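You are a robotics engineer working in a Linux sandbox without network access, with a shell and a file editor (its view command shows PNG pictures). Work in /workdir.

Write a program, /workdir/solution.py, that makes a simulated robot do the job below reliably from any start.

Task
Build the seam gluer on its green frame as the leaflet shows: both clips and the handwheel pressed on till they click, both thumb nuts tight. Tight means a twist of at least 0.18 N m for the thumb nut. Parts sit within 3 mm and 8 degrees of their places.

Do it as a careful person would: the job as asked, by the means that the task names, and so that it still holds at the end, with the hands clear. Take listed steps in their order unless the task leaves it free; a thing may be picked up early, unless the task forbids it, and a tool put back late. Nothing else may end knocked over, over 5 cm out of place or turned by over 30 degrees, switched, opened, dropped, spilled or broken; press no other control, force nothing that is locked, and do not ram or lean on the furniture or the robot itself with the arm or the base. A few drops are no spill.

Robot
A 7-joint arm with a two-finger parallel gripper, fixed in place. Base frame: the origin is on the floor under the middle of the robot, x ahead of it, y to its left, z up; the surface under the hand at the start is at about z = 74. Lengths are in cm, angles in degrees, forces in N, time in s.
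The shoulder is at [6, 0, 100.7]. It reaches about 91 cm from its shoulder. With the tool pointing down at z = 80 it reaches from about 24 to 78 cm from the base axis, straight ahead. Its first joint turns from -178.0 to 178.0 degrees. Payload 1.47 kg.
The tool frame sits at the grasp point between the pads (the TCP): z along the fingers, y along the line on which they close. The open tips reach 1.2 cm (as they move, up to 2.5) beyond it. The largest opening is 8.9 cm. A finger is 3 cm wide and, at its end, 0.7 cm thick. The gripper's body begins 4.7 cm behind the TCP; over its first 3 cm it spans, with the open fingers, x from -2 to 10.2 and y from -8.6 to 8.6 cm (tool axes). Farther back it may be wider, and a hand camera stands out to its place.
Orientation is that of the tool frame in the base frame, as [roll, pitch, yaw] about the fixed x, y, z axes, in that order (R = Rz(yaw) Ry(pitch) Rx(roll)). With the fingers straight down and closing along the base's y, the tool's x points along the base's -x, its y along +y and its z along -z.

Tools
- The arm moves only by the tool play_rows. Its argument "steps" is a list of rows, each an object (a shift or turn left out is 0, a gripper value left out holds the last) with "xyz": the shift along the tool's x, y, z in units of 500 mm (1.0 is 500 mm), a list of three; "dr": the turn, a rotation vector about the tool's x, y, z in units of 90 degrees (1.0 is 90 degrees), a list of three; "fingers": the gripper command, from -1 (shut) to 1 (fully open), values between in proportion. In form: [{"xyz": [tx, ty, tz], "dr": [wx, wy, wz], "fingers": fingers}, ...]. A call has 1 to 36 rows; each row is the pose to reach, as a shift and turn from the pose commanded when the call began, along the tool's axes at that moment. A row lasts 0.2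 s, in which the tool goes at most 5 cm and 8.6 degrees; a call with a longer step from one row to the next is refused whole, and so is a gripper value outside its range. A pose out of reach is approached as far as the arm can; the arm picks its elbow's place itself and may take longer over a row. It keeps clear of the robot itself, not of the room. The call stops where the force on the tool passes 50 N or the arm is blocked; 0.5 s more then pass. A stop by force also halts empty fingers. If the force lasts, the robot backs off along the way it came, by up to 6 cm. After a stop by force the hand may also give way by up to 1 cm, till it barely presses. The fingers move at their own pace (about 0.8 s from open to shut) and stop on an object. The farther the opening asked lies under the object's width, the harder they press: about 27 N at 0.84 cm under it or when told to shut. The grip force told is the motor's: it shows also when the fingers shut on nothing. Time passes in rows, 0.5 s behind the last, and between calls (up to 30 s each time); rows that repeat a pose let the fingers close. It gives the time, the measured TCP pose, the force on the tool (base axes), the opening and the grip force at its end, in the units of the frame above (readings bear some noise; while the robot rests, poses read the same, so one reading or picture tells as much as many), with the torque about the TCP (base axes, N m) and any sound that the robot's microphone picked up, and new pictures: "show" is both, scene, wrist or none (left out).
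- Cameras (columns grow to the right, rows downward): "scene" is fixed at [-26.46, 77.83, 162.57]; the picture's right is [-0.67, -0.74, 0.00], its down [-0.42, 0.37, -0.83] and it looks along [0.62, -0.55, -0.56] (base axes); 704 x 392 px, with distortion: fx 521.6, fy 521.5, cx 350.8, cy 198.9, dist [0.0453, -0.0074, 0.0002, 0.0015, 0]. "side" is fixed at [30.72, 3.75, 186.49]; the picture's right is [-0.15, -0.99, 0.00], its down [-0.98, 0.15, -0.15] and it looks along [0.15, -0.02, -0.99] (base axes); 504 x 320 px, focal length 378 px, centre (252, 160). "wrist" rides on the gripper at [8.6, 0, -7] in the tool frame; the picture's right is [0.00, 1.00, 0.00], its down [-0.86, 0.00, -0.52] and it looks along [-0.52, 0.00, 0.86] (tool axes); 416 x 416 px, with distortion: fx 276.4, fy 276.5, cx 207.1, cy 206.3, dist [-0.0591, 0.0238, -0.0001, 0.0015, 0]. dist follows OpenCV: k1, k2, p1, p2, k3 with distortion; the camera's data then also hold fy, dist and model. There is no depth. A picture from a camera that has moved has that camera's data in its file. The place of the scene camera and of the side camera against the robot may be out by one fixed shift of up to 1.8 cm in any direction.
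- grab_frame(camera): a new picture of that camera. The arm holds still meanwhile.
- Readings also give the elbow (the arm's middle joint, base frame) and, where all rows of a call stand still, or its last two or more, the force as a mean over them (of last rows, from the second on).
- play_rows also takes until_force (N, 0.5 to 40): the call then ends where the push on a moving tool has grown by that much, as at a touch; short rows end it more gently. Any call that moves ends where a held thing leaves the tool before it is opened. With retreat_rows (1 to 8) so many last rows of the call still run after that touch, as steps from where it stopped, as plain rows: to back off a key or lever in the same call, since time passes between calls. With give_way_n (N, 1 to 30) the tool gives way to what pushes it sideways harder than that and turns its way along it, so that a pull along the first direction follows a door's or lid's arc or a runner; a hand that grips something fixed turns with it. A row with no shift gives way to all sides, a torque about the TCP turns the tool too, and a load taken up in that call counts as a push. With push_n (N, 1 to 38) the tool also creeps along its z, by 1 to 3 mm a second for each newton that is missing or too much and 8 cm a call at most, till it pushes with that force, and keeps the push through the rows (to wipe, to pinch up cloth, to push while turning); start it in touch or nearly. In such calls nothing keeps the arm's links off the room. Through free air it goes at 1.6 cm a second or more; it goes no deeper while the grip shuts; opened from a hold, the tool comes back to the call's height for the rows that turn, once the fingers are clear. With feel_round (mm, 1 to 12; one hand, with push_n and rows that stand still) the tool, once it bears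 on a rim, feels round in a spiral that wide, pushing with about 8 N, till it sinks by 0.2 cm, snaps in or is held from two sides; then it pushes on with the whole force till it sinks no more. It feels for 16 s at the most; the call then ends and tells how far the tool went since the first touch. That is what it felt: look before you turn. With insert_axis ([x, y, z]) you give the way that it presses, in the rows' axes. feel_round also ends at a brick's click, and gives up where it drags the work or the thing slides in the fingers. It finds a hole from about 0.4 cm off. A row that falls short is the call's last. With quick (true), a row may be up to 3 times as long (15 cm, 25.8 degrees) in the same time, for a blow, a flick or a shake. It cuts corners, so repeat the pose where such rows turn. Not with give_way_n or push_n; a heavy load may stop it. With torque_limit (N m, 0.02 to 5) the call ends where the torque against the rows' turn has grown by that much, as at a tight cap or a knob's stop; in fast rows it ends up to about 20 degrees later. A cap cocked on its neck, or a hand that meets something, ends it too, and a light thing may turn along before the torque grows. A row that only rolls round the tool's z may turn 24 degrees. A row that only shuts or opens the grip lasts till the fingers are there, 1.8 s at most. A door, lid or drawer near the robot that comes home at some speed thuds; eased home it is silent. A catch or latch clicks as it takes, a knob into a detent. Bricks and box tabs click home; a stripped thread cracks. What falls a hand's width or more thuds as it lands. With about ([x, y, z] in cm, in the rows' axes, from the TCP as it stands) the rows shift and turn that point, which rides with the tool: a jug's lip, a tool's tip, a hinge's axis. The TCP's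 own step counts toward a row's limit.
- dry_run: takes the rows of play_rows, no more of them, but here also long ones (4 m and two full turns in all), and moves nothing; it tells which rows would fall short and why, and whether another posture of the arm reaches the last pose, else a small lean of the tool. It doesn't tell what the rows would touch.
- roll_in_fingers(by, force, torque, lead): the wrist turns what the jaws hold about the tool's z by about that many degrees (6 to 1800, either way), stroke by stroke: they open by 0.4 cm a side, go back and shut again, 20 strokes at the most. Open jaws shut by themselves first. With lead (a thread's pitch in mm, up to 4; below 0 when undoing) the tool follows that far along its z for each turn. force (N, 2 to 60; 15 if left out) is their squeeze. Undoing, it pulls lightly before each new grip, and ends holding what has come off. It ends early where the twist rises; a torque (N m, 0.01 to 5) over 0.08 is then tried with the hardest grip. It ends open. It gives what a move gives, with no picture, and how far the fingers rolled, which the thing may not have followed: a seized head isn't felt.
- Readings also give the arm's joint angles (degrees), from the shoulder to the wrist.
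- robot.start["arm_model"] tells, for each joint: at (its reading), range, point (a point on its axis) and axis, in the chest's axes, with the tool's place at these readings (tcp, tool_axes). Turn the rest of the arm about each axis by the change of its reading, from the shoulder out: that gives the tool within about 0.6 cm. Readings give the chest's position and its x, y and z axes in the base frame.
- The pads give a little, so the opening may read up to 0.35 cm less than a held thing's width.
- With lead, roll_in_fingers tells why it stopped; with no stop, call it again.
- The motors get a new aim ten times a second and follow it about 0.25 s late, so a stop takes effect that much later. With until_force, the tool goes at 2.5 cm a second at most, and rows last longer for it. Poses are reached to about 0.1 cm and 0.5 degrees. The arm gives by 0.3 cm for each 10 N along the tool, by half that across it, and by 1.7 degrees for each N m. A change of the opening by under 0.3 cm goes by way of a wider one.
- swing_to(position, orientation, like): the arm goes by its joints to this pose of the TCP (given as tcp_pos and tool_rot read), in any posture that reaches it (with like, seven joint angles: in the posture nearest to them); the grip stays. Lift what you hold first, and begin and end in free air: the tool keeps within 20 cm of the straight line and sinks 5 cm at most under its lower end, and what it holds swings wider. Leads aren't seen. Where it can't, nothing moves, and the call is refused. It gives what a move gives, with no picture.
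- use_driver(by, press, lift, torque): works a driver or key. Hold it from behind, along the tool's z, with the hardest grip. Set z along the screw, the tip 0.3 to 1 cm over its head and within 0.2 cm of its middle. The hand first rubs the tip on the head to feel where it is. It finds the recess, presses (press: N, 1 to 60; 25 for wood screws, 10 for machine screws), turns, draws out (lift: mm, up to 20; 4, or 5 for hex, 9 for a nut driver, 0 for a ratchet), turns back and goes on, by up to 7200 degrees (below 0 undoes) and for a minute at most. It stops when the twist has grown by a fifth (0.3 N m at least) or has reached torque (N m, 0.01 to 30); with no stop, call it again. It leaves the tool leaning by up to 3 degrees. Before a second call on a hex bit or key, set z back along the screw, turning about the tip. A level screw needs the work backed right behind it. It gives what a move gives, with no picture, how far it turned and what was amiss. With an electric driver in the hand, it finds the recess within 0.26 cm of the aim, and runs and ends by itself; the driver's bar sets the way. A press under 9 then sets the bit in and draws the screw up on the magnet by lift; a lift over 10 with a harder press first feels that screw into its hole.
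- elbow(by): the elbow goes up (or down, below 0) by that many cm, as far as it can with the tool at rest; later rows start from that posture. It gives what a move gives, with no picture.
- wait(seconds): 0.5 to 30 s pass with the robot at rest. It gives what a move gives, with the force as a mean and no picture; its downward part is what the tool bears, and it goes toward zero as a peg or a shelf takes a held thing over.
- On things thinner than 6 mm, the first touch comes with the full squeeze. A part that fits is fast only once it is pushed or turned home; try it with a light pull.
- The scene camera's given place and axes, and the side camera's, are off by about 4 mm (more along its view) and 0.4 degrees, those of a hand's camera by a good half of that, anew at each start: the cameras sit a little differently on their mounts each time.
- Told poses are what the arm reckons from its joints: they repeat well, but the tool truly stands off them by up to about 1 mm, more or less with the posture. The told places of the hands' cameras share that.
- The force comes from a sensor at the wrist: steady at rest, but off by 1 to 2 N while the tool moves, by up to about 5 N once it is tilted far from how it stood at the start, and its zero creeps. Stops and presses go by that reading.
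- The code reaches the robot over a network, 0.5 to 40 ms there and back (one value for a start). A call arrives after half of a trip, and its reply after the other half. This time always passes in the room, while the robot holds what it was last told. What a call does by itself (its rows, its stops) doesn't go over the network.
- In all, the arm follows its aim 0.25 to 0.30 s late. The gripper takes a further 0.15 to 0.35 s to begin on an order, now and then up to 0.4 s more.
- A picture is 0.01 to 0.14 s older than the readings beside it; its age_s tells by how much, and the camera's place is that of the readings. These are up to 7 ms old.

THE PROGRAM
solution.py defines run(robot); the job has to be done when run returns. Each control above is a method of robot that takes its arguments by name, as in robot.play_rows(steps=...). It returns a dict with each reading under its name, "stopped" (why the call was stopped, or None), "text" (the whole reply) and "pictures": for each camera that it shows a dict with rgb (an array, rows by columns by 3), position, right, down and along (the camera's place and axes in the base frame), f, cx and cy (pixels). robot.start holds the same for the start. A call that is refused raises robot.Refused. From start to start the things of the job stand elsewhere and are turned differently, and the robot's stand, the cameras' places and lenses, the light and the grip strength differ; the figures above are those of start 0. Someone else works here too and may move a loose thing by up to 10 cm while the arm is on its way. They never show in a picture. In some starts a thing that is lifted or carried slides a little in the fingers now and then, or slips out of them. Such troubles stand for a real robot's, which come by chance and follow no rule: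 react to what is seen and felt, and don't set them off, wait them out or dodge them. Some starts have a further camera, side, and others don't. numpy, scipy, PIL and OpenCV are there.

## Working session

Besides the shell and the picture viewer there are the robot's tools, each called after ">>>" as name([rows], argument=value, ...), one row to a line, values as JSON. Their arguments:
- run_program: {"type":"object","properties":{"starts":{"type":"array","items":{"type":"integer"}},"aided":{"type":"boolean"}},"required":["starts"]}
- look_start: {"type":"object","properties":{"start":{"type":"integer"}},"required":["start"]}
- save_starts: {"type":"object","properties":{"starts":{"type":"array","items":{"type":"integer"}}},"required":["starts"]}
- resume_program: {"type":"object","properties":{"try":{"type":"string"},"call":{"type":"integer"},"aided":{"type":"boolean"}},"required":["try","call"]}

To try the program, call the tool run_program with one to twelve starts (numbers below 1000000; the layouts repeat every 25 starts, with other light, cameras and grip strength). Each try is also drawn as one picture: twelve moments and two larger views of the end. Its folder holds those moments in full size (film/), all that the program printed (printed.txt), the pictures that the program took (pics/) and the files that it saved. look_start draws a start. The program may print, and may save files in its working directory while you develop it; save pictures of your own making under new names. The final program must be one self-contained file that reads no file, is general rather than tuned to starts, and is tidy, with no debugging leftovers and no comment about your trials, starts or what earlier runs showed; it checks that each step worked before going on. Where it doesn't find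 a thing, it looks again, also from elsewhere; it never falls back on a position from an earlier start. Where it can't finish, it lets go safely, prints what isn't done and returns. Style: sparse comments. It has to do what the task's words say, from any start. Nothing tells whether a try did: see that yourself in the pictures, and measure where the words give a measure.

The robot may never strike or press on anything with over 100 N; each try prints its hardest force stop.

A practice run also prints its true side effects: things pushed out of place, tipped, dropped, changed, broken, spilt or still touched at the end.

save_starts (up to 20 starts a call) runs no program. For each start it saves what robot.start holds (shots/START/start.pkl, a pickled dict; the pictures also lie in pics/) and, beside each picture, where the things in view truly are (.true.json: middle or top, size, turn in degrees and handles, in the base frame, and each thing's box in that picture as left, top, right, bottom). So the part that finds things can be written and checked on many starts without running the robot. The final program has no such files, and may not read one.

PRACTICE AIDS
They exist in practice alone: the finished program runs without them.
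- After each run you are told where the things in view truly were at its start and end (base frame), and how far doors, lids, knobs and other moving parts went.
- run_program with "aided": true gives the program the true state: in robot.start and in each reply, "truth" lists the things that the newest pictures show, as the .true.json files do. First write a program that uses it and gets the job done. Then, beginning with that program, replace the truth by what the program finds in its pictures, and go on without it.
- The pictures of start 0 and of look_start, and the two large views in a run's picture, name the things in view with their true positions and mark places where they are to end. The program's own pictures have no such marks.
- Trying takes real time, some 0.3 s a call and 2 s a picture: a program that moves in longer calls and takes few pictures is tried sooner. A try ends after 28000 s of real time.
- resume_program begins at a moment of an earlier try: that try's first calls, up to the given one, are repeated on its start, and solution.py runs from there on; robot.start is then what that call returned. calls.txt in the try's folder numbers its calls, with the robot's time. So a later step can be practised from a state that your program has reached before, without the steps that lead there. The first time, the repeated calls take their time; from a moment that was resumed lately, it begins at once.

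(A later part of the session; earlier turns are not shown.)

```bash
cd /workdir; cat src/i_work.py
```

```text
# ---------------------------------------------------------------- the job

# The leaflet's steps: the part, its seats in the frame's axes, the height where it first meets anything,
# and how far above its seat it may be let go where the fingers have no room.
STEPS = (
    (PAN, [(0, 0, 1.0)], 7.4, 0.3),
    (LOW, [(0, -7.42, 4.0), (0, 7.42, 4.0)], 12.6, 1.0),
    (STEEL, [(0, 0, 5.8)], 13.0, 0.2),
    (ROD, [(2.78, 0, 6.6)], 13.0, 1.9),
    (TALL, [(0, -7.42, 5.83), (0, 7.42, 5.83)], 12.6, 0.3),
    (RUBBER, [(0, 0, 9.6)], 13.0, 0.2),
    (BLOCK, [(0, -7.42, 9.67), (0, 7.42, 9.67)], 12.6, 0.3),
    (CLIP, [(0, -7.42, 11.83), (0, 7.42, 11.83)], 12.6, 0.0),
    (WHEEL, [(0, -10.32, 5.8)], 5.8, 0.0),
    (PLATE, [(6.2, 0, 7.0)], 8.2, 0.7),
    (FEED, [(-5.52, 0, 7.4)], 10.6, 2.7),
    (GUIDE, [(-5.52, -4.4, 8.0), (-5.52, 4.4, 8.0)], 10.6, 0.2),
    (NUT, [(-6.92, -4.4, 10.05), (-6.92, 4.4, 10.05)], 10.6, 0.0),
)
THREAD, TWIST = 0.85, 0.25


class Job:
    def __init__(self, robot):
        self.arm, self.scene = Arm(robot), Scene(74.0)
        self.held = self.grip = self.width = None
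        self.clues, self.undone = [], [(kind, seat, *rest) for kind, seats, *rest in STEPS for seat in seats]

    # Moving and looking

    def room(self, *but):
        return Room(self.scene, self.held, *but)

    def travel(self, goal, opening=None):
        start, room, hanging = self.arm.aim, self.room(), 4.0
        if self.held:
            hanging = max(hanging, apply(inv(self.grip), self.held.kind.shape.wire)[:, 2].max())
        elif room.tightness(line(start, goal, 3.0), max(self.arm.width, opening or 0), 1.5) < np.inf:
            return self.arm.move(goal, opening=opening)
        if opening is None or opening < self.arm.width:
            return self.arm.move(room.aloft(start, hanging), room.aloft(goal, hanging), goal, opening=opening)
        self.arm.move(room.aloft(start, hanging))
        self.arm.move(room.aloft(goal, hanging), goal, opening=opening)

    def views_from(self, poses):
        views = []
        for T in poses:
            if not self.scene.frame:
                self.arm.move(T, opening=FULL_OPENING)
            elif self.room().tightness([T], FULL_OPENING, 1.0) < np.inf:
                self.travel(T, FULL_OPENING)
            else:
                continue
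            views.append(self.arm.look())
        return views

    def flats(self, views):
        return [Flat(v, v.on_level([[v.c[0], 0.8 * v.c[1]]], self.scene.table)[0], min(42, 1.25 * (v.camera[2, 3] - self.scene.table)))
                for v in views]

    def sweep(self, turned=0):
        z = self.scene.table
        near = [tool(around(45, a + turned, z + 28), a + turned) for a in (-50, -27, -2, 22, 46)]
        far = [tool(around(60, a + turned, z + 24.5), a + turned, 31) for a in (52, 36, 18, -2, -24)]
        return self.views_from(near + far)

    def survey(self):
        scene = self.scene
        self.arm.call("swing_to", position=[50, 0, 108], orientation=[180, 0, 0], like=[0, 0, 0, 97, 0, 88, 0])
        views = []
        for turned in (0, 10, -10):
            views += self.sweep(turned)
            found = scene.search(FRAME, self.flats(views), scene.usual_rests(FRAME), tries=3)
            if found and found[0].score > 0.25:
                break
        else:
            raise Mishap("the frame isn't in sight")
        T = pose(found[0].T[:3, 3]) @ turn(EZ, heading(found[0].T[:3, 0]))
        scene.things = [Thing(FRAME, T)]
        scene.frame = scene.things[0]
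        scene.find_borders(self.flats(views))
        views += self.views_from([T @ turn(EZ, yaw) @ tool((out, 0, z), 0, lean) for yaw, lean, out, z in (
            (-90, 0, 9, 20), (-45, 20, 0, 19), (0, 0, 9, 20), (0, 25, -2, 20), (45, -10, 8, 22), (90, 0, 9, 20))])
        showing = [v for v in views if v.shows(apply(T, [FRAME.middle]), margin=30).all()]
        scene.frame.T, self.arm.correction = calibrate(FRAME.shape, T, showing, finger_shape(self.arm.width))
        scene.table = scene.frame.T[2, 3]
        for view in views:
            view.camera = view.camera @ self.arm.correction
        flats = self.flats(views)
        scene.take_stock(flats, 0.55)
        scene.take_stock(flats, 0.35)
        scene.add_holders(views)

    def views_of(self, spot, turns):
        """Pictures of a spot from above, with the camera toward each of these sides."""
        radius, azimuth = np.linalg.norm((spot - SHOULDER)[:2]), heading(spot - SHOULDER)
        height = max(spot[2] + 12, self.scene.table + 19.5)
        if radius > 68:
            return self.views_from([tool(around(62, azimuth + a / 8, height + 2), azimuth + a / 3, 28) for a in turns])
        poses = [tool((*spot[:2], height), azimuth + a) @ shift(2.5) for a in turns]
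        return self.views_from([self.room().aloft(T) for T in poses])

    def look_for(self, kind):
        """Looks where there are clues, then everywhere, till a loose part of this kind is found."""
        scene = self.scene
        looks = [functools.partial(self.views_of, spot, (-70, 0, 70)) for spot in self.clues]
        looks += [self.sweep, lambda: self.views_of(scene.frame.middle, (-140, -70, 0, 70, 140)), lambda: self.sweep(10)]
        self.clues, doubtful = [], []
        for look in looks:
            views = look()
            scene.recheck(views)
            doubtful += scene.find_stray(kind, self.flats(views))[:1]
            if doubtful and doubtful[-1].score > 0.55:
                break
        if not doubtful:
            raise Mishap(f"no {kind.name} is in sight")
        scene.things.append(max(doubtful, key=lambda t: t.score))

    # Taking

    def plan(self, thing, place):
        room = self.room(thing)
        direct = choose_plan(room, thing, [place], 9.0 if thing.regrips < 2 else 25.0)
        plan = direct or choose_plan(room, thing, spare_places(room, thing), 30.0) or choose_plan(room, thing, [place], 25.0)
        if not plan:
            raise Mishap(f"there is no way to take the {thing.kind.name}")
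        return plan

    def approach(self, thing, place):
        """Goes above the thing and makes sure where it lies. Gives the plan for taking it."""
        for _ in range(4):
            plan = self.plan(thing, place)
            if gap(self.arm.pose, raised(plan.at, HOVER)) > 0.3 or angle(self.arm.pose, plan.at) > 3 or self.arm.width < 5:
                self.travel(raised(plan.at, HOVER), max(plan.opening, 5.5))
            view = self.arm.look()
            seen = self.scene.confirm(thing, [view])
            if not seen:
                self.scene.things.remove(thing)
                self.clues = [thing.middle]
                raise Mishap(f"the {thing.kind.name} isn't where it was")
            thing.T = seen.T
            self.scene.refine_near(thing, [view])
            plan = self.plan(thing, place)
            if gap(self.arm.pose, raised(plan.at, HOVER)) < 1.6 and angle(self.arm.pose, plan.at) < 17:
                break
        else:
            self.travel(raised(plan.at, HOVER), plan.opening)
        return plan

    def take(self, thing, plan):
        arm = self.arm
        arm.move(raised(plan.at, HOVER), opening=plan.opening)
        if arm.probe(raised(plan.at, 1.0), 6, 0.5):
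            arm.probe(plan.at, 5, 0.2)
        if gap(arm.pose, plan.at) < 0.3:
            arm.fingers(0)
            if -0.45 < arm.width - plan.width < 0.25:
                self.held, self.grip, self.width = thing, plan.grip @ inv(plan.at) @ arm.pose, arm.width
                return arm.rise(HOVER)
            arm.fingers(plan.opening)
        thing.shunned.append(plan.at)
        arm.rise(HOVER)
        raise Mishap(f"the grip on the {thing.kind.name} failed")

    def check_hold(self):
        if abs(self.arm.width - self.width) > 0.4:
            raise Mishap(f"the {self.held.kind.name} slipped")

    def see_held(self, view):
        """Corrects the grip. The part is taken to have slid or turned between the pads only on clear signs."""
        shape, start = self.held.kind.shape, view.hand @ inv(self.grip)
        others, R = self.scene.near(start[:3, 3], 12, self.held), view.hand[:3, :3]
        level = np.c_[unit(np.cross(R[:, 1], EZ)), R[:, 1], EZ]
        firm = np.kron(np.eye(2), level) @ np.diag([0.2, 0.03, 0.005, *np.radians([0.1, 0.05, 0.3])])
        loose = np.kron(np.eye(2), R) @ np.diag([0.4, 0.04, 0.4, *np.radians([0.5, 6, 0.5])])
        T, share = polish(shape, fit(shape, start, [view], firm, others, (7, 5, 3, 2, 1.5))[0], [view], firm, others)
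        guesses = [nudge(start, np.r_[R @ [dx, 0, dz], np.radians(tip) * R[:, 1]]) for dx, dz, tip in (
            (0, 0, 0), (0, 0.5, 0), (0.6, 0, 0), (-0.6, 0, 0), (0, 0, 14), (0, 0, -14), (0, 1, 0), (0, 0, 30), (0, 0, -30))]
        slid = best_fit(fit(shape, guess, [view], loose, others, (9, 5, 3, 2, 1.5, 1.5)) for guess in guesses)[0]
        slid, slid_share = polish(shape, slid, [view], loose, others)
        self.debug = share, slid_share, slid, T
        if slid_share > max(1.2 * share, 0.35):
            self.grip = inv(slid) @ view.hand
        elif share > 0.3:
            self.grip = inv(nudge(T, np.r_[(start - T)[:3, 3] * (0.5 if gap(start, T) < 0.2 else 0), 0, 0, 0])) @ view.hand

    # Putting

    def line_up(self, plan):
        """Brings the held part to where its way into the place begins. Gives the tool's last pose, and the drop."""
        arm, place, goal = self.arm, plan.place, plan.goal
        self.travel(place.lookout @ goal @ self.grip)
        for _ in range(3):
            self.check_hold()
            self.see_held(arm.look())
            goal = place.kind.nearest_twin(goal, arm.pose @ inv(self.grip))
            at = goal @ self.grip
            cost, drop = place.rate(self.room(), at, plan.width)
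            if cost == np.inf and (gap(at, plan.goal @ plan.grip) > 0.6 or angle(at, plan.goal @ plan.grip) > 5):
                raise Mishap(f"the {place.kind.name} has slid too far")
            if gap(arm.pose, place.lookout @ at) < 0.4 and angle(arm.pose, at) < 3:
                break
            arm.move(place.lookout @ at)
        arm.move(*([raised(place.start @ at, place.lookout[2, 3])] if place.kind is WHEEL else []), place.start @ at)
        return at, drop if cost < np.inf else plan.drop

    def insert(self, goal, way):
        """Feeds the held part along way, feeling for the opening if it meets a rim. Gives whether it got there."""
        arm = self.arm
        for attempt in range(3):
            if attempt:
                arm.feel(way)
            arm.probe(pose(0.1 * way) @ goal, 7, 0.25)
            self.check_hold()
            if (goal - arm.pose)[:3, 3] @ way < 0.3:
                return True
            if attempt == 1:
                return False

    def press(self, at, way):
        """Pushes the held part home, harder and harder. Gives whether it clicked."""
        arm = self.arm
        arm.sounds.clear()
        if self.insert(pose(-0.55 * way) @ at, way):
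            for beyond in (0.6, 1.2, 1.8):
                if not arm.clicked():
                    arm.probe(pose(beyond * way) @ at, 25, 0.12)
        return arm.clicked()

    def put(self, plan):
        arm, place = self.arm, plan.place
        for _ in range(3):
            at, drop = self.line_up(plan)
            free = arm.force
            if place.seated and place.kind in (CLIP, WHEEL):
                home = self.press(at, place.way)
            else:
                home = self.insert(raised(at, drop), place.way)
            arm.ease(place.way, free)
            if home:
                return self.let_go(at @ inv(self.grip), max(place.lead - drop, HOVER))
            self.check_hold()
            arm.move(place.start @ at, step=1.0)
        raise Mishap(f"the {place.kind.name} doesn't go in")

    def let_go(self, T, rise):
        self.arm.fingers(self.arm.width + 0.55)
        self.held.T, self.held = T, None
        self.arm.rise(rise)

    def set_down(self):
        """Puts the held part on a free patch of the table, however it hangs in the fingers."""
        arm, room, thing = self.arm, self.room(), self.held
        places = spare_places(room, thing)
        ways = [(place.rate(room, goal @ self.grip, self.width)[0], goal @ self.grip) for place in places for goal in place.goals()]
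        cost, at = min(ways, key=lambda way: way[0])
        if cost == np.inf or abs(arm.width - self.width) > 0.4:
            at = tool((*places[0].T[:2, 3], self.scene.table + fingertip(arm.width)), 0)
        self.travel(raised(at, 10))
        free = arm.force
        arm.probe(raised(at, -0.3), 4, 0.25)
        arm.ease(-EZ, free)
        self.let_go(arm.pose @ inv(self.grip), HOVER)
        thing.regrips, thing.shunned = thing.regrips + 1, []

    def recover(self):
        """Empties the hand and gets it into free air."""
        arm, thing = self.arm, self.held
        if thing and arm.width > 0.3:
            arm.move(raised(arm.aim, max(self.room().aloft(arm.aim)[2, 3] - arm.aim[2, 3], 0)), step=1.0)
            return self.set_down()
        if thing:
            here, back = arm.pose[:3, 3], (thing.middle - arm.pose[:3, 3]) * [1, 1, 0]
            self.clues = [np.r_[(here + unit(back) * d)[:2], self.scene.table] for d in np.arange(6, np.linalg.norm(back) + 10, 16)]
            self.scene.things.remove(thing)
            self.held = None
        arm.rise(max(self.scene.table + 19.5 - arm.aim[2, 3], 0))

    # Finishing

    def inspect(self, thing, place):
        """Gives whether the part sits at its place; if not, it is loose again, or lost."""
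        views = [self.arm.look()]
        if self.scene.astray(thing, views) is not None:
            views += self.views_of(thing.middle, (-60, 60))
            T = self.scene.astray(thing, views)
            if T is not None and self.tamp(thing, T):
                T = self.scene.astray(thing, self.views_of(thing.middle, (-60, 0, 60)))
            if T is not None:
                thing.T = T
                return False
        return True

    def tamp(self, thing, T):
        """Presses on a part that hangs right above its place. Gives whether it did so."""
        top = apply(thing.T, [*thing.kind.middle[:2], thing.kind.shape.high[2]])
        if np.linalg.norm((T - thing.T)[:2, 3]) > 0.4 or thing.kind not in (LOW, TALL, BLOCK, PLATE, FEED, GUIDE):
            return False
        room = self.room(thing)
        at = max((raised(tool(top, heading(self.scene.frame.T[:3, 0]) + a), fingertip(0)) for a in (0, 90, -90)),
                 key=lambda U: room.clearance(U, 0))
        self.travel(raised(at, HOVER + 2), 0)
        self.arm.probe(raised(at, -0.4), 10, 0.25)
        self.arm.move(raised(at, HOVER + 2), step=1.5)
        return True

    def tighten(self, nut):
        arm = self.arm
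        nut.T = raised(nut.T, -THREAD)
        at = nut.T @ tool((0, 0, 0.65 + fingertip(2.6)), 0)
        at = tool(at[:3, 3], heading(at[:3, 3] - SHOULDER))
        arm.move(raised(at, HOVER), opening=3.6)
        arm.probe(at, 5, 0.3)
        for _ in range(8):
            self.note(nut)
            arm.call("roll_in_fingers", by=400, lead=1.0, torque=TWIST)
            if arm.reply["stopped"]:
                break
            arm.move(pose(at[:3, 3], arm.aim[:3, :3]))
        self.note(nut)
        arm.rise(HOVER)

    def note(self, nut):
        pass

    def mount(self, kind, seat, mouth, drop):
        scene = self.scene
        place = Place(kind, scene.frame.T @ shift(*seat), mouth + 1.0 - seat[2], drop, seated=True)
        for _ in range(10):
            try:
                if self.held:
                    self.recover()
                if not scene.loose(kind) or self.clues:
                    self.look_for(kind)
                thing = min(scene.loose(kind), key=lambda t: len(t.shunned) + 0.01 * gap(t.T, place.T))
                plan = self.approach(thing, place)
                self.take(thing, plan)
                self.put(plan)
                if plan.place is not place:
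                    thing.regrips, thing.shunned = thing.regrips + 1, []
                    continue
                if kind is NUT:
                    self.tighten(thing)
                if self.inspect(thing, place):
                    thing.loose = False
                    return
            except Mishap as mishap:
                print(f"{mishap}; trying again")
        raise Mishap(f"the {kind.name} couldn't be seated")

    def build(self):
        self.survey()
        while self.undone:
            self.mount(*self.undone[0])
            self.undone.pop(0)


def run(robot):
    job = Job(robot)
    try:
        job.build()
    except Mishap as mishap:
        print(f"Stopped: {mishap}. Not done:", ", ".join(kind.name for kind, *_ in job.undone))
    try:
        job.recover()
        job.arm.move(job.room().aloft(job.arm.aim, 12))
    except Mishap as mishap:
        print(f"The hand couldn't be drawn back: {mishap}")
```

```bash
cd /workdir; cat dev/build.py dev/hooks.py dev/rv.py dev/sm.sh dev/v4.py dev/v5.py dev/v1.py dev/t3.py dev/p1.py; ls runs
```

```text
import sys,glob,pickle
# build.py final | dev [stop=KIND] [resume=run:call] [extra=file]
src=''.join(open(f).read() for f in sorted(glob.glob('/workdir/src/*.py')))
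o=dict(a.split('=') for a in sys.argv[2:])
if sys.argv[1]=='dev':
    R=None
    if 'resume' in o:
        r,c=o['resume'].split(':'); R=(int(c),open(glob.glob(f'/workdir/runs/{r}*/state{c}.pkl')[0],'rb').read())
    src+=f"\nRESUME = {R!r}\nSTOP = {o.get('stop')!r}\n"+(open(o['extra']).read() if 'extra' in o else '')+open('/workdir/dev/hooks.py').read()
open('/workdir/solution.py','w').write(src); compile(src,'s','exec')


# ================= development hooks
import pickle, traceback, os, time, re
np.set_printoptions(precision=2, suppress=True, linewidth=200)
NAME = {v: n for n, v in list(globals().items()) if isinstance(v, Kind) and n.isupper()}
STATE = dict(calls=0, looks=[], job=None, t0=time.time(), rt=0)
def log(*a):
    with open('log.txt', 'a') as f: print(*a, file=f)
def rel(T):
    j = STATE['job']
    F = j.scene.frame.T if j.scene.frame else np.eye(4)
    U = inv(F) @ T
    return f"{U[:3, 3]} r{np.degrees(rotvec(U)).round(1)}"
def hand(T):
    j = STATE['job']; F = j.scene.frame.T if j.scene.frame else np.eye(4); c = split(T)
    return f"{(inv(F) @ T)[:3, 3]} yaw {c[6]:.1f} tilt {np.degrees(c[3:5]).round(1)}"
def err(kind, T):
    tr = STATE.get('truth')
    if not tr: return ''
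    tr = tr['things'] if isinstance(tr, dict) else tr
    c = [np.array(o['centre']) - apply(T, kind.middle) for o in tr if o['name'] == kind.name]
    return f"T-E {min(c, key=np.linalg.norm)}" if c and min(map(np.linalg.norm, c)) < 4 else ''
class Spy:
    def __init__(self, r): self.r = r
    def __getattr__(self, n):
        f = getattr(self.r, n)
        if n in ('start', 'Refused'): return f
        def g(**k):
            t = time.time(); x = f(**k); STATE['rt'] += time.time() - t
            if n == 'grab_frame': STATE['truth'] = x.get('truth')
            return x
        return g
def wrap_(cls, name, after=None, before=None):
    f = getattr(cls, name)
    def g(self, *a, **k):
        if before: before(self, *a, **k)
        r = f(self, *a, **k)
        if after: after(self, r, *a, **k)
        return r
    setattr(cls, name, g)
def _call(self, r, name, **k):
    STATE['calls'] += 1; R = self.reply
    opts = {a: b for a, b in k.items() if a != 'steps'}
    extra = ' | '.join(l for l in R['text'].split('\n') if not re.match(r'\s*(time_s|tcp_pos|tool_rot|contact_force|ft_torque|gripper_width|grip_force|joint angles|joints allow|mean force|elbow|chest)', l))
    log(f"   #{STATE['calls']} t{R['time_s']:.0f} {name[:4]} {len(k.get('steps', ()))} {opts or ''} -> {hand(self.pose)} F{np.array(R['contact_force']).round(1)} w{R['gripper_width']:.2f} q{np.round(R['joint angles']).astype(int)[[2,4,5,6]]} {extra[:500].replace('the force on the tool changed by as much as was asked; the commanded pose now lies on the row', '').replace('s line, as far along as the tool got', '')}")
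wrap_(Arm, 'call', _call)
def _look(self, v):
    STATE['calls'] += 1; v.number = STATE['calls']
    STATE['looks'].append((v.number, v.camera, v.hand, self.width)); log(f"   #{v.number} look")
    pickle.dump(STATE['looks'], open('looks.pkl', 'wb'))
wrap_(Arm, 'look', _look)
def things(j): return [(NAME[t.kind], t.T, t.loose, t.score, t.regrips) for t in j.scene.things]
def _mount(self, kind, seat, *a, **k):
    log(f"== MOUNT {NAME[kind]} {seat} after call {STATE['calls']} real {time.time() - STATE['t0']:.0f} robot {STATE['rt']:.0f}")
    pickle.dump(dict(things=things(self), borders=[(s.prisms[0].lo, s.prisms[0].hi, s.prisms[0].rings[0], T) for s, T in self.scene.borders],
                     table=self.scene.table, mount=self.arm.mount, correction=self.arm.correction), open(f"state{STATE['calls']}.pkl", 'wb'))
wrap_(Job, 'mount', before=_mount)
wrap_(Job, 'survey', lambda self, r: log('SURVEY frame', self.scene.frame.T[:3, 3], 'corr', self.arm.correction[:3, 3], [(round(heading(T[:3, 0])), s.low[:2], round(float(s.high[1]), 1)) for s, T in self.scene.borders], '\n' + '\n'.join(f"     {NAME[t.kind]} {t.middle} {t.score:.2f}" for t in self.scene.things)))
wrap_(Job, 'plan', lambda self, p, thing, place: log(f"  plan {NAME[thing.kind]} at {thing.middle} cost {p.cost:.1f} pick {hand(p.at)} w{p.width:.2f} G{p.grip[:3, 3]} put {hand(p.goal @ p.grip)} drop {p.drop:.1f}", 'direct' if p.place is place else 'STAGE'))
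wrap_(Scene, 'confirm', lambda self, t, thing, views: log('  confirm', 'LOST' if t is None else f"{t.score:.2f} moved {t.middle - thing.middle} {angle(t.T, thing.T):.1f} {err(t.kind, t.T)}"))
def _held(self, view): STATE['g'] = self.grip
def _held2(self, r, view):
    k = self.held.kind; a, b, slid, firm = self.debug; m = lambda g: apply(inv(g), k.middle); T = view.hand @ inv(self.grip)
    log(f"  held {a:.2f} slid {m(self.grip) - m(STATE['g'])} {angle(self.grip, STATE['g']):.1f} | firm {m(inv(firm) @ view.hand) - m(STATE['g'])} | loose {b:.2f} {m(inv(slid) @ view.hand) - m(STATE['g'])} {angle(slid, firm):.1f} {err(k, T)}")
wrap_(Job, 'see_held', _held2, _held)
wrap_(Job, 'line_up', lambda self, r, plan: log(f"  aim -> tool {hand(r[0])} drop {r[1]:.1f}"))
def _as0(self, *a): self.debug = None
wrap_(Scene, 'astray', lambda self, r, thing, views: log("  inspect", 'hidden' if self.debug is None else f"{'ASTRAY' if r is not None else 'ok'} {self.debug[0]:.2f} free {self.debug[1]:.2f} {(self.debug[2] - thing.T)[:3, 3]} {angle(thing.kind.nearest_twin(self.debug[2], thing.T), thing.T):.1f}", err(thing.kind, thing.T)), _as0)
wrap_(Scene, 'find_stray', lambda self, r, kind, flats: log('  stray', [(rel(t.T), round(float(t.score), 2), err(kind, t.T)) for t in r[:2]]))
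def _note(self, nut):
    if STATE.get('truth'): self.arm.look(); log('  nut', err(NUT, nut.T))
Job.note = _note
wrap_(Job, 'look_for', before=lambda self, kind, *a, **k: log('  LOOK FOR', NAME[kind]))
_Mishap = Mishap.__init__
def _mi(self, *a): log('  MISHAP', *a); _Mishap(self, *a)
Mishap.__init__ = _mi
_init = Job.__init__
def _ji(self, robot): _init(self, robot); STATE['job'] = self
Job.__init__ = _ji
_run = run
def run(robot):
    if RESUME:
        S = pickle.loads(RESUME[1]); STATE['calls'] = RESUME[0] - 1
        def survey(self):
            self.arm.mount, self.arm.correction, self.scene.table = S['mount'], S['correction'], S['table']
            self.scene.borders = [(Shape([Prism(1, a, b, ring)], 99), T) for a, b, ring, T in S['borders']]
            for n, T, loose, score, regrips in S['things']:
                t = Thing(globals()[n], T, score); t.loose, t.regrips = loose, regrips; self.scene.things.append(t)
            self.scene.frame = self.scene.things[0]
        Job.survey = survey
        robot.start.setdefault('pictures', {})
        if 'wrist' not in robot.start['pictures']: robot.start['pictures']['wrist'] = robot.grab_frame(camera='wrist')['pictures']['wrist']; STATE['calls'] += 1
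        done = {}
        for n, T, loose, *_ in S['things']: done[n] = done.get(n, 0) + (not loose)
        m = Job.mount
        def mount(self, kind, *a, **k):
            if done.get(NAME[kind], 0) > 0: done[NAME[kind]] -= 1; return
            return m(self, kind, *a, **k)
        Job.mount = mount
    if STOP:
        m2 = Job.mount
        def mount2(self, kind, *a, **k):
            if NAME[kind] == STOP: _mount(self, kind, *a); raise SystemExit
            return m2(self, kind, *a, **k)
        Job.mount = mount2
    t0 = time.time()
    try: _run(Spy(robot))
    except SystemExit: pass
    except Exception: log(traceback.format_exc()); print(traceback.format_exc()[-600:])
    log(f"END real {time.time() - t0:.0f}s robot {STATE['rt']:.0f} cpu {time.process_time():.0f}")
from all import *
import glob,json
def rundir(r): return glob.glob(f'/workdir/runs/{r}*')[0]
def looks(r):
    d=rundir(r); L=pickle.load(open(d+'/looks.pkl','rb')); fs=sorted(glob.glob(d+'/pics/*_wrist.json'),key=lambda f:int(f.split('/')[-1].split('_')[0]))[-len(L):]; out={}
    for (n,cam,hand,w),f in zip(L,fs):
        p=json.load(open(f)); p['rgb']=cv2.imread(f[:-5]+'.png')[:,:,::-1]; out[n]=(p,cam,hand,w)
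    return out
def view(L,n): p,cam,hand,w=L[n]; return View(p,cam,hand,finger_screen(round(w,1)))
def state(r,c=None):
    fs=sorted(glob.glob(rundir(r)+'/state*.pkl'),key=lambda f:int(f.split('state')[-1][:-4])); f=fs[-1] if c is None else [f for f in fs if int(f.split('state')[-1][:-4])<=c][-1]
    D=pickle.load(open(f,'rb')); S=Scene(D['table']); S.borders=[(Shape([Prism(1,a,b,ring)],99),T) for a,b,ring,T in D['borders']]
    for n,T,loose,score,rg in D['things']:
        t=Thing(globals()[n],T,score); t.loose=loose; S.things.append(t)
    S.frame=S.things[0]; return S
def rp(S,p,r=(0,0,0)): return S.frame.T@nudge(pose(p),np.r_[0,0,0,np.radians(r)])
#!/bin/bash
# sm.sh rundir-prefix [from] : short log
for d in /workdir/runs/$1*; do echo "##### $d"
sed -n "/${2:-MOUNT}/,\$p" $d/log.txt | grep -v "^  File\|^    [a-zA-Z~^]\|^ *[~^]" | sed 's/  */ /g; s/\[ /[/g; s/ \]/]/g' | python -c "
import sys,re
prev=None
for l in sys.stdin:
    l=l.rstrip()
    if re.match(r' #\d+ look',l): continue
    if l.startswith(' plan'): prev=l; continue
    if l.startswith(' #'):
        if not re.search('heard|stopped|roll|push_n|reach',l): continue
        l=re.sub(r\"'insert_axis': \[.*?\]| q\[.*?\]| tilt \[.*?\]\",'',l)
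    if prev and not l.startswith(' confirm'): print(re.sub(r' G\[.*? put \[.*?\]',' put',prev)[:170]); prev=None
    print(l[:${3:-210}])
"; done
from rv import *
from mont import mont
L=looks('015_start1'); S=state('015_start1'); pan=[t for t in S.things if t.kind is PAN][0]; S.things.remove(pan)
Tt=pose((67.2,27.8,74))@turn(EZ,-14+90)
ns=[n for n in L if 42<n<50]; vs=[view(L,n) for n in ns]
t=S.settle(PAN,Tt,vs); print(ns,t.score,t.middle, colour_fit(PAN,t.T,vs))
for v in vs: print(fit(PAN.shape,t.T,[v],leeway(0.01,0.01,0.01,0.01))[1], colour_fit(PAN,t.T,[v]))
mont([L[n][0]['rgb'][:,:,::-1] for n in ns],3,'../out/m.png')
from rv import *
L=looks('015_start1'); S=state('015_start1'); pan=[t for t in S.things if t.kind is PAN][0]; S.things.remove(pan)
vs=[view(L,n) for n in (44,46,48)]
J=Job.__new__(Job); J.scene=S; F=J.flats(vs)
for f in F:
    print('flat',f.xy[0,0],f.xy[-1,-1])
    for k,R in enumerate(RESTS):
        if resting(PAN,R)[1]==k: print(k,[(round(float(s),2),apply(T,PAN.middle).round(0)[:2].tolist()) for s,T in f.spots(PAN,PAN.lying(R,S.table),4)])
    uv=f.view.project(np.array([[67.3,27.6,74.3],[67.3,29,74.3],[65,27.6,74.3]])).astype(int); print(f.view.tint[uv[:,1],uv[:,0]])
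from rv import *
import sys
L=looks(sys.argv[1]); ims=[cv2.resize(L[int(n)][0]['rgb'][:,:,::-1],None,fx=1.5,fy=1.5,interpolation=cv2.INTER_CUBIC) for n in sys.argv[2:]]
while len(ims)%2 and len(ims)>1: ims.append(0*ims[0])
cv2.imwrite('/workdir/out/m.png',np.vstack([np.hstack(ims[i:i+2]) for i in range(0,len(ims),2)]))
from truth import *
NAME={v:n for n,v in list(globals().items()) if isinstance(v,Kind) and n.isupper()}
for s in map(int,sys.argv[1:]):
    t0=time.time(); V=views(s,True); F=[Flat(v,v.on_level([[207,170]],74)[0],42) for v in V[:8]]; tr=truths(s); line=[]
    Tf=pickle.load(open(f'../data/c{s}.pkl','rb'))[0]
    S=Scene(Tf[2,3]); S.frame=Thing(FRAME,Tf); S.things=[S.frame]; S.find_borders(F); S.borders.append((Shape([Prism(1,43,90,[(20.5,-1),(35,27),(80,27),(80,-1)])],99),Tf))
    S.take_stock(F,.55); S.take_stock(F,.3)
    for k in PARTS+(REST,):
        out=[]
        for t in S.things:
            if t.kind is not k: continue
            e=[(np.linalg.norm(t.middle-o['centre']),angle(k.nearest_twin(t.T,U),U)) for kk,U,o in tr if kk is k]; r=apply(inv(Tf),t.middle)
            ok=e and min(e)[0]<.4 and (min(e)[1]<6 or k in (PLATE,FEED)) or k in (CLIP,NUT) and t.score>.6 or k in (WHEEL,REST) and np.hypot(*(r[:2]-{WHEEL:(14.3,-34.6),REST:(1,43)}[k]))<.8
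            if not ok or t.score<.6: out.append(f"{t.score*100:.0f}" if ok else f"BAD({r[0]:.0f},{r[1]:.0f}){t.score*100:.0f} {np.round(min(e),1) if e else ''}")
        if out or S.lacks(k): line.append(f"{NAME[k][:3]} "+' '.join(out)+' LACK'*S.lacks(k))
    print(s,f'{time.time()-t0:.0f}s','; '.join(line),flush=True)
    pickle.dump([(NAME[t.kind],t.T) for t in S.things],open(f'../data/t{s}.pkl','wb'))
from all import *
for s in map(int,sys.argv[1:]):
    V=views(s,True); Tf=pickle.load(open(f'../data/c{s}.pkl','rb'))[0]; F=[Flat(v,v.on_level([[207,170]],74)[0],42) for v in V[:8]]
    S=Scene(Tf[2,3]); S.frame=Thing(FRAME,Tf); S.things=[S.frame]; S.find_borders(F)
    S.things+=[Thing(globals()[n],T) for n,T in pickle.load(open(f'../data/t{s}.pkl','rb'))]; S.add_holders(V)
    J=Job.__new__(Job); J.scene=S; J.held=None; out=[]; t00=time.time()
    for kind,seats,mouth,drop in STEPS:
        for seat in seats:
            place=Place(kind,Tf@shift(*seat),mouth+1-seat[2],drop,True)
            thing=min(S.loose(kind),key=lambda t:gap(t.T,place.T)); txt=NAME[kind][:3]
            for _ in range(3):
                t0=time.time()
                try: p=J.plan(thing,place)
                except Mishap: txt+=f' NONE@{thing.middle.round(0)}'; break
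                if len(sys.argv)==2: print(NAME[kind],f'r {np.linalg.norm((thing.middle-SHOULDER)[:2]):.0f} cost {p.cost:.1f} pick',describe(p.at),f'w {p.width:.1f} op {p.opening:.1f} G',p.grip[:3,3].round(2),'put',describe(p.goal@p.grip),f'drop {p.drop:.1f}','direct' if p.place is place else p.goal[:3,3].round(0),f'{time.time()-t0:.1f}s')
                txt+=f' {p.cost:.0f}'+('' if p.place is place else '>'); thing.T=p.goal; thing.regrips+=1
                if p.place is place: break
            thing.T=place.T; thing.loose=False; out.append(txt)
    print(s,f'{time.time()-t00:.0f}s',', '.join(out),flush=True)
002_start1
003_start2
004_start2
005_start2
006_start2
008_start7
009_start0
009_start1
009_start10
009_start11
009_start2
009_start3
009_start4
009_start5
009_start6
009_start8
009_start9
010_start2
011_start2
012_start2
013_start2
014_start2
015_start1
015_start3
```

```bash
cd /workdir; sed -n '/MOUNT NUT/,$p' runs/015_start3/log.txt | sed 's/  */ /g; s/\[ /[/g; s/ \]/]/g' | cut -c1-330 | head -60; cat runs/015_start3/printed.txt; ls runs/015_start3 | head -40; cat dev/all.py dev/truth.py
```

```text
== MOUNT NUT (-6.92, -4.4, 10.05) after call 326 real 993 robot 859
 plan NUT at [34.58 -14.7 74.77] cost 0.3 pick [-22.42 -12.99 2.72] yaw -0.0 tilt [0.1 -0.1] w2.57 G[0. 0. 2.64] put [-6.92 -4.4 12.69] yaw -0.0 tilt [-0. 0.] drop 0.0 direct
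 #327 t647 play 7 -> [-22.5 -12.95 9.68] yaw 0.2 tilt [0.3 0.] F[-0.8 0. 0.1] w5.49 q[-36 -17 40 -15] 
 #328 look
 confirm 0.77 moved [-0.09 0.02 -0.09] 4.2 
 plan NUT at [34.49 -14.68 74.69] cost 0.3 pick [-22.51 -12.98 2.64] yaw 0.0 tilt [0.1 -0.1] w2.57 G[0. 0. 2.64] put [-6.92 -4.4 12.69] yaw -0.0 tilt [-0. 0.] drop 0.0 direct
 #329 t648 play 1 -> [-22.49 -12.94 9.68] yaw 0.1 tilt [0.2 0.] F[-0.7 0.1 0.2] w4.09 q[-36 -17 40 -15] 
 #330 t651 play 13 {'until_force': 6} -> [-22.52 -12.98 3.61] yaw 0.2 tilt [0.2 0.1] F[-0.8 0.4 0.2] w4.09 q[-40 -7 25 -22] 
 #331 t653 play 6 {'until_force': 5} -> [-22.53 -12.99 2.59] yaw 0.1 tilt [0.2 0.1] F[-0.4 0.1 0.3] w4.09 q[-40 -3 22 -26] 
 #332 t655 play 2 -> [-22.54 -12.99 2.58] yaw 0.1 tilt [0.2 0.1] F[-0.5 0. 0.4] w2.57 q[-40 -3 22 -26] 
 #333 t656 play 5 -> [-22.56 -12.98 9.7] yaw 0.1 tilt [0.1 -0.1] F[-0.8 -0.1 -0.5] w2.57 q[-35 -17 40 -15] 
 #334 t659 play 10 -> [-6.92 -4.48 14.18] yaw 0.1 tilt [0.1 -0.1] F[-0.7 0.1 -0.5] w2.57 q[-25 1 48 -9] 
 #335 look
 held 0.73 slid [-0.01 0.01 -0.] 0.0 | firm [-0.03 0.01 -0.] | loose 0.72 [-0.02 0.01 -0.01] 0.2 
 #336 t660 play 1 -> [-6.96 -4.49 14.2] yaw 0.1 tilt [0.1 -0.1] F[-0.6 0. -0.3] w2.57 q[-25 1 48 -9] 
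 aim -> tool [-6.94 -4.41 12.63] yaw 0.1 tilt [0. 0.2] drop 0.0
 #337 t662 play 7 {'until_force': 7} -> [-6.98 -4.42 13.09] yaw 0.1 tilt [0.1 -0.1] F[-0.5 0.1 -0.2] w2.57 q[-24 2 46 -10] stopped in row 7: '
 #338 t670 play 5 {'push_n': 10, 'feel_round': 4, 'insert_axis': [0.002440560483038312, 0.0007793086550094118, 0.9999967181658892]} -> [-7.01 -4.41 12.24] yaw 0.6 tilt [0.1 -1.7] F[-0.4 0. 0.3] w2.51 q[-24 2 43 -10] the tool went since the first touch: [-0.03, 0.0, -0.13] | stopped in row 5: it sank and bears again, or is held f
 #339 t672 play 2 {'until_force': 7} -> [-6.97 -4.41 12.25] yaw 0.2 tilt [0.1 -0.4] F[-0.5 0. -0.1] w2.51 q[-24 2 45 -10] stopped in row 2: '
 #340 t673 play 2 -> [-6.99 -4.42 12.25] yaw 0.2 tilt [0.3 -0.8] F[-0.4 0.1 0.1] w3.13 q[-24 3 44 -10] 
 #341 t675 play 5 -> [-6.92 -4.38 19.29] yaw 0.2 tilt [0.3 -0.9] F[-0.6 0.1 0.] w3.13 q[-23 -1 56 -7] 
 #342 t676 play 2 -> [-6.87 -4.38 19.3] yaw -8.2 tilt [-0.4 0.4] F[-0.7 0.1 0.1] w3.60 q[-23 -2 57 2] 
 #343 t681 play 24 {'until_force': 5} -> [-6.96 -4.41 12.32] yaw -8.1 tilt [-0.3 0.5] F[-0.6 0.1 0.2] w3.60 q[-23 2 46 -1] 
 #344 look
 nut 
 #345 t710 roll 0 {'by': 400, 'lead': 1.0, 'torque': 0.25} -> [-6.84 -4.44 12.27] yaw -48.1 tilt [-0.1 0.7] F[-0.8 0. 0.2] w3.84 q[-16 2 46 39] fingers rolled: 400.0 | strokes: 4
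 #346 t711 play 1 -> [-6.91 -4.34 12.26] yaw -48.1 tilt [-0.1 0.7] F[-0.5 0. 0.1] w3.84 q[-16 1 46 39] 
 #347 look
 nut 
 #348 t741 roll 0 {'by': 400, 'lead': 1.0, 'torque': 0.25} -> [-6.88 -4.38 12.2] yaw -88.2 tilt [-0. 1.] F[-0.8 0. 0.2] w3.84 q[-13 1 46 80] fingers rolled: 400.0 | strokes: 4
 #349 t741 play 1 -> [-6.88 -4.38 12.32] yaw -88.2 tilt [-0. 1.] F[-0.6 0.1 0.1] w3.84 q[-13 1 47 80] 
 #350 look
 nut 
 #351 t770 roll 0 {'by': 400, 'lead': 1.0, 'torque': 0.25} -> [-6.92 -4.46 12.16] yaw -128.6 tilt [0.1 1.1] F[-0.8 0. 0.2] w3.81 q[-12 1 46 120] fingers rolled: 400.0 | strokes: 3
 #352 t771 play 1 -> [-6.93 -4.45 12.4] yaw -128.6 tilt [0.1 1.1] F[-0.7 -0.1 0.1] w3.84 q[-12 1 47 120] 
 #353 look
 nut 
 #354 t809 roll 0 {'by': 400, 'lead': 1.0, 'torque': 0.25} -> [-6.8 -4.4 12.28] yaw 11.5 tilt [-0.2 1.2] F[-0.7 -0.1 0.2] w3.84 q[-4 0 47 -19] fingers rolled: 400.0 | strokes: 4
 #355 t810 play 1 -> [-6.9 -4.42 12.38] yaw 11.5 tilt [-0.2 1.2] F[-0.6 -0.3 0.2] w3.84 q[-5 0 47 -19] 
 #356 look
 nut 
 #357 t840 roll 0 {'by': 400, 'lead': 1.0, 'torque': 0.25} -> [-6.87 -4.42 12.29] yaw -28.9 tilt [-0.3 1.4] F[-0.6 -0.1 0.2] w3.84 q[-5 0 47 21] fingers rolled: 400.0 | strokes: 4
 #358 t840 play 1 -> [-6.87 -4.42 12.29] yaw -28.9 tilt [-0.3 1.4] F[-0.4 -0.1 0.3] w3.84 q[-5 0 47 21] 
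 #359 look
 nut 
 #360 t866 roll 0 {'by': 400, 'lead': 1.0, 'torque': 0.25} -> [-6.78 -4.32 12.24] yaw 38.1 tilt [-0.4 1.1] F[-0.7 -0.3 0.4] w3.84 q[-2 0 47 -45] fingers rolled: 156.0 | strokes: 4 | stopped: the twist at the wrist rose to the torque asked for
 #361 look
 nut 
 #362 t867 play 5 -> [-6.85 -4.26 19.29] yaw 38.1 tilt [-0.4 1.] F[-0.7 -0.1 0.] w3.84 q[-2 -1 58 -45] 
 #363 look
 inspect ok 0.75 free 0.77 [-0.01 0.01 0.06] 2.2 
== MOUNT NUT (-6.92, 4.4, 10.05) after call 363 real 1296 robot 1160
 plan NUT at [58.28 -41.87 74.67] cost 0.8 pick [1.39 -39.98 2.89] yaw 60.0 tilt [-10.4 6.] w2.57 G[0.1 0.17 2.9] put [-6.82 4.57 12.95] yaw 60.0 tilt [-10.4 6.] drop 0.0 direct
 #364 t870 play 10 -> [1.49 -40. 10.01] yaw 60.1 tilt [-10.1 6.1] F[-0.2 -0.1 0.8] w5.55 q[-10 -5 62 -93] 
 #365 look
 confirm 0.78 moved [-0.05 0.05 0.01] 3.3 T-E [0.06 0.01 0.01]
 plan NUT at [58.24 -41.81 74.69] cost 0.8 pick [1.34 -39.93 2.9] yaw 60.0 tilt [-10.3 6.] w2.57 G[0.1 0.17 2.9] put [-6.82 4.57 12.95] yaw 60.0 tilt [-10.4 6.] drop 0.0 direct
 #366 t873 play 1 -> [1.4 -39.96 9.89] yaw 60.0 tilt [-10.3 6.] F[-0.4 -0.1 0.3] w4.03 q[-10 -5 62 -93] 
 #367 t876 play 12 {'until_force': 6} -> [1.37 -39.91 3.86] yaw 60.0 tilt [-10.2 6.1] F[-0.4 -0.3 0.3] w4.03 q[-10 -5 55 -92] 
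 #368 t878 play 6 {'until_force': 5} -> [1.37 -39.93 2.89] yaw 60.0 tilt [-10.3 6.] F[-0.5 -0.5 0.3] w4.03 q[-9 -5 54 -91] 
the grip on the low bronze bearing failed; trying again
the low bronze bearing isn't where it was; trying again
calls.txt
film
film.png
log.txt
looks.pkl
pics
printed.txt
solution.py
state110.pkl
state125.pkl
state141.pkl
state157.pkl
state173.pkl
state189.pkl
state203.pkl
state219.pkl
state235.pkl
state251.pkl
state267.pkl
state282.pkl
state311.pkl
state326.pkl
state33.pkl
state363.pkl
state48.pkl
state63.pkl
state95.pkl
from truth import *
for f in ('g_arm','h_plan','i_work'): exec(open(f'/workdir/src/{f}.py').read())
NAME={v:n for n,v in list(globals().items()) if isinstance(v,Kind) and n.isupper()}
def describe(T):
    c=split(T); return f"yaw {c[6]:.0f} tilt {np.degrees(np.linalg.norm(c[3:6])):.0f}"
from gfit import *
import time
for f in ('d_parts','e_hand','f_scene'): exec(open(f'/workdir/src/{f}.py').read())
def data(s): return pickle.load(open(f'/workdir/data/s{s}.pkl','rb'))
def toolpose(p): return pose(p['tcp'],Rotation.from_euler('xyz',p['rot'],degrees=True).as_matrix())
def views(s,cal=False):
    P,st,_=data(s); m0=inv(reading_pose(st))@told(st['pictures']['wrist']); M=pickle.load(open(f'/workdir/data/c{s}.pkl','rb'))[1] if cal else np.eye(4)
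    return [View(p,told(p)@M,told(p)@inv(m0),finger_screen(round(p['w'],1))) for p in P]
def truepose(k,o):
    yaw=o['yaw']+(90 if k not in (STEEL,RUBBER,ROD,NUT) else 0)
    return pose(o['centre'])@turn(EZ,yaw)@pose(-k.middle)
def truths(s):
    t=data(s)[2]; t=t['things'] if isinstance(t,dict) else t
    return [(k,truepose(k,o),o) for o in t for k in PARTS if k.name==o['name']]
```

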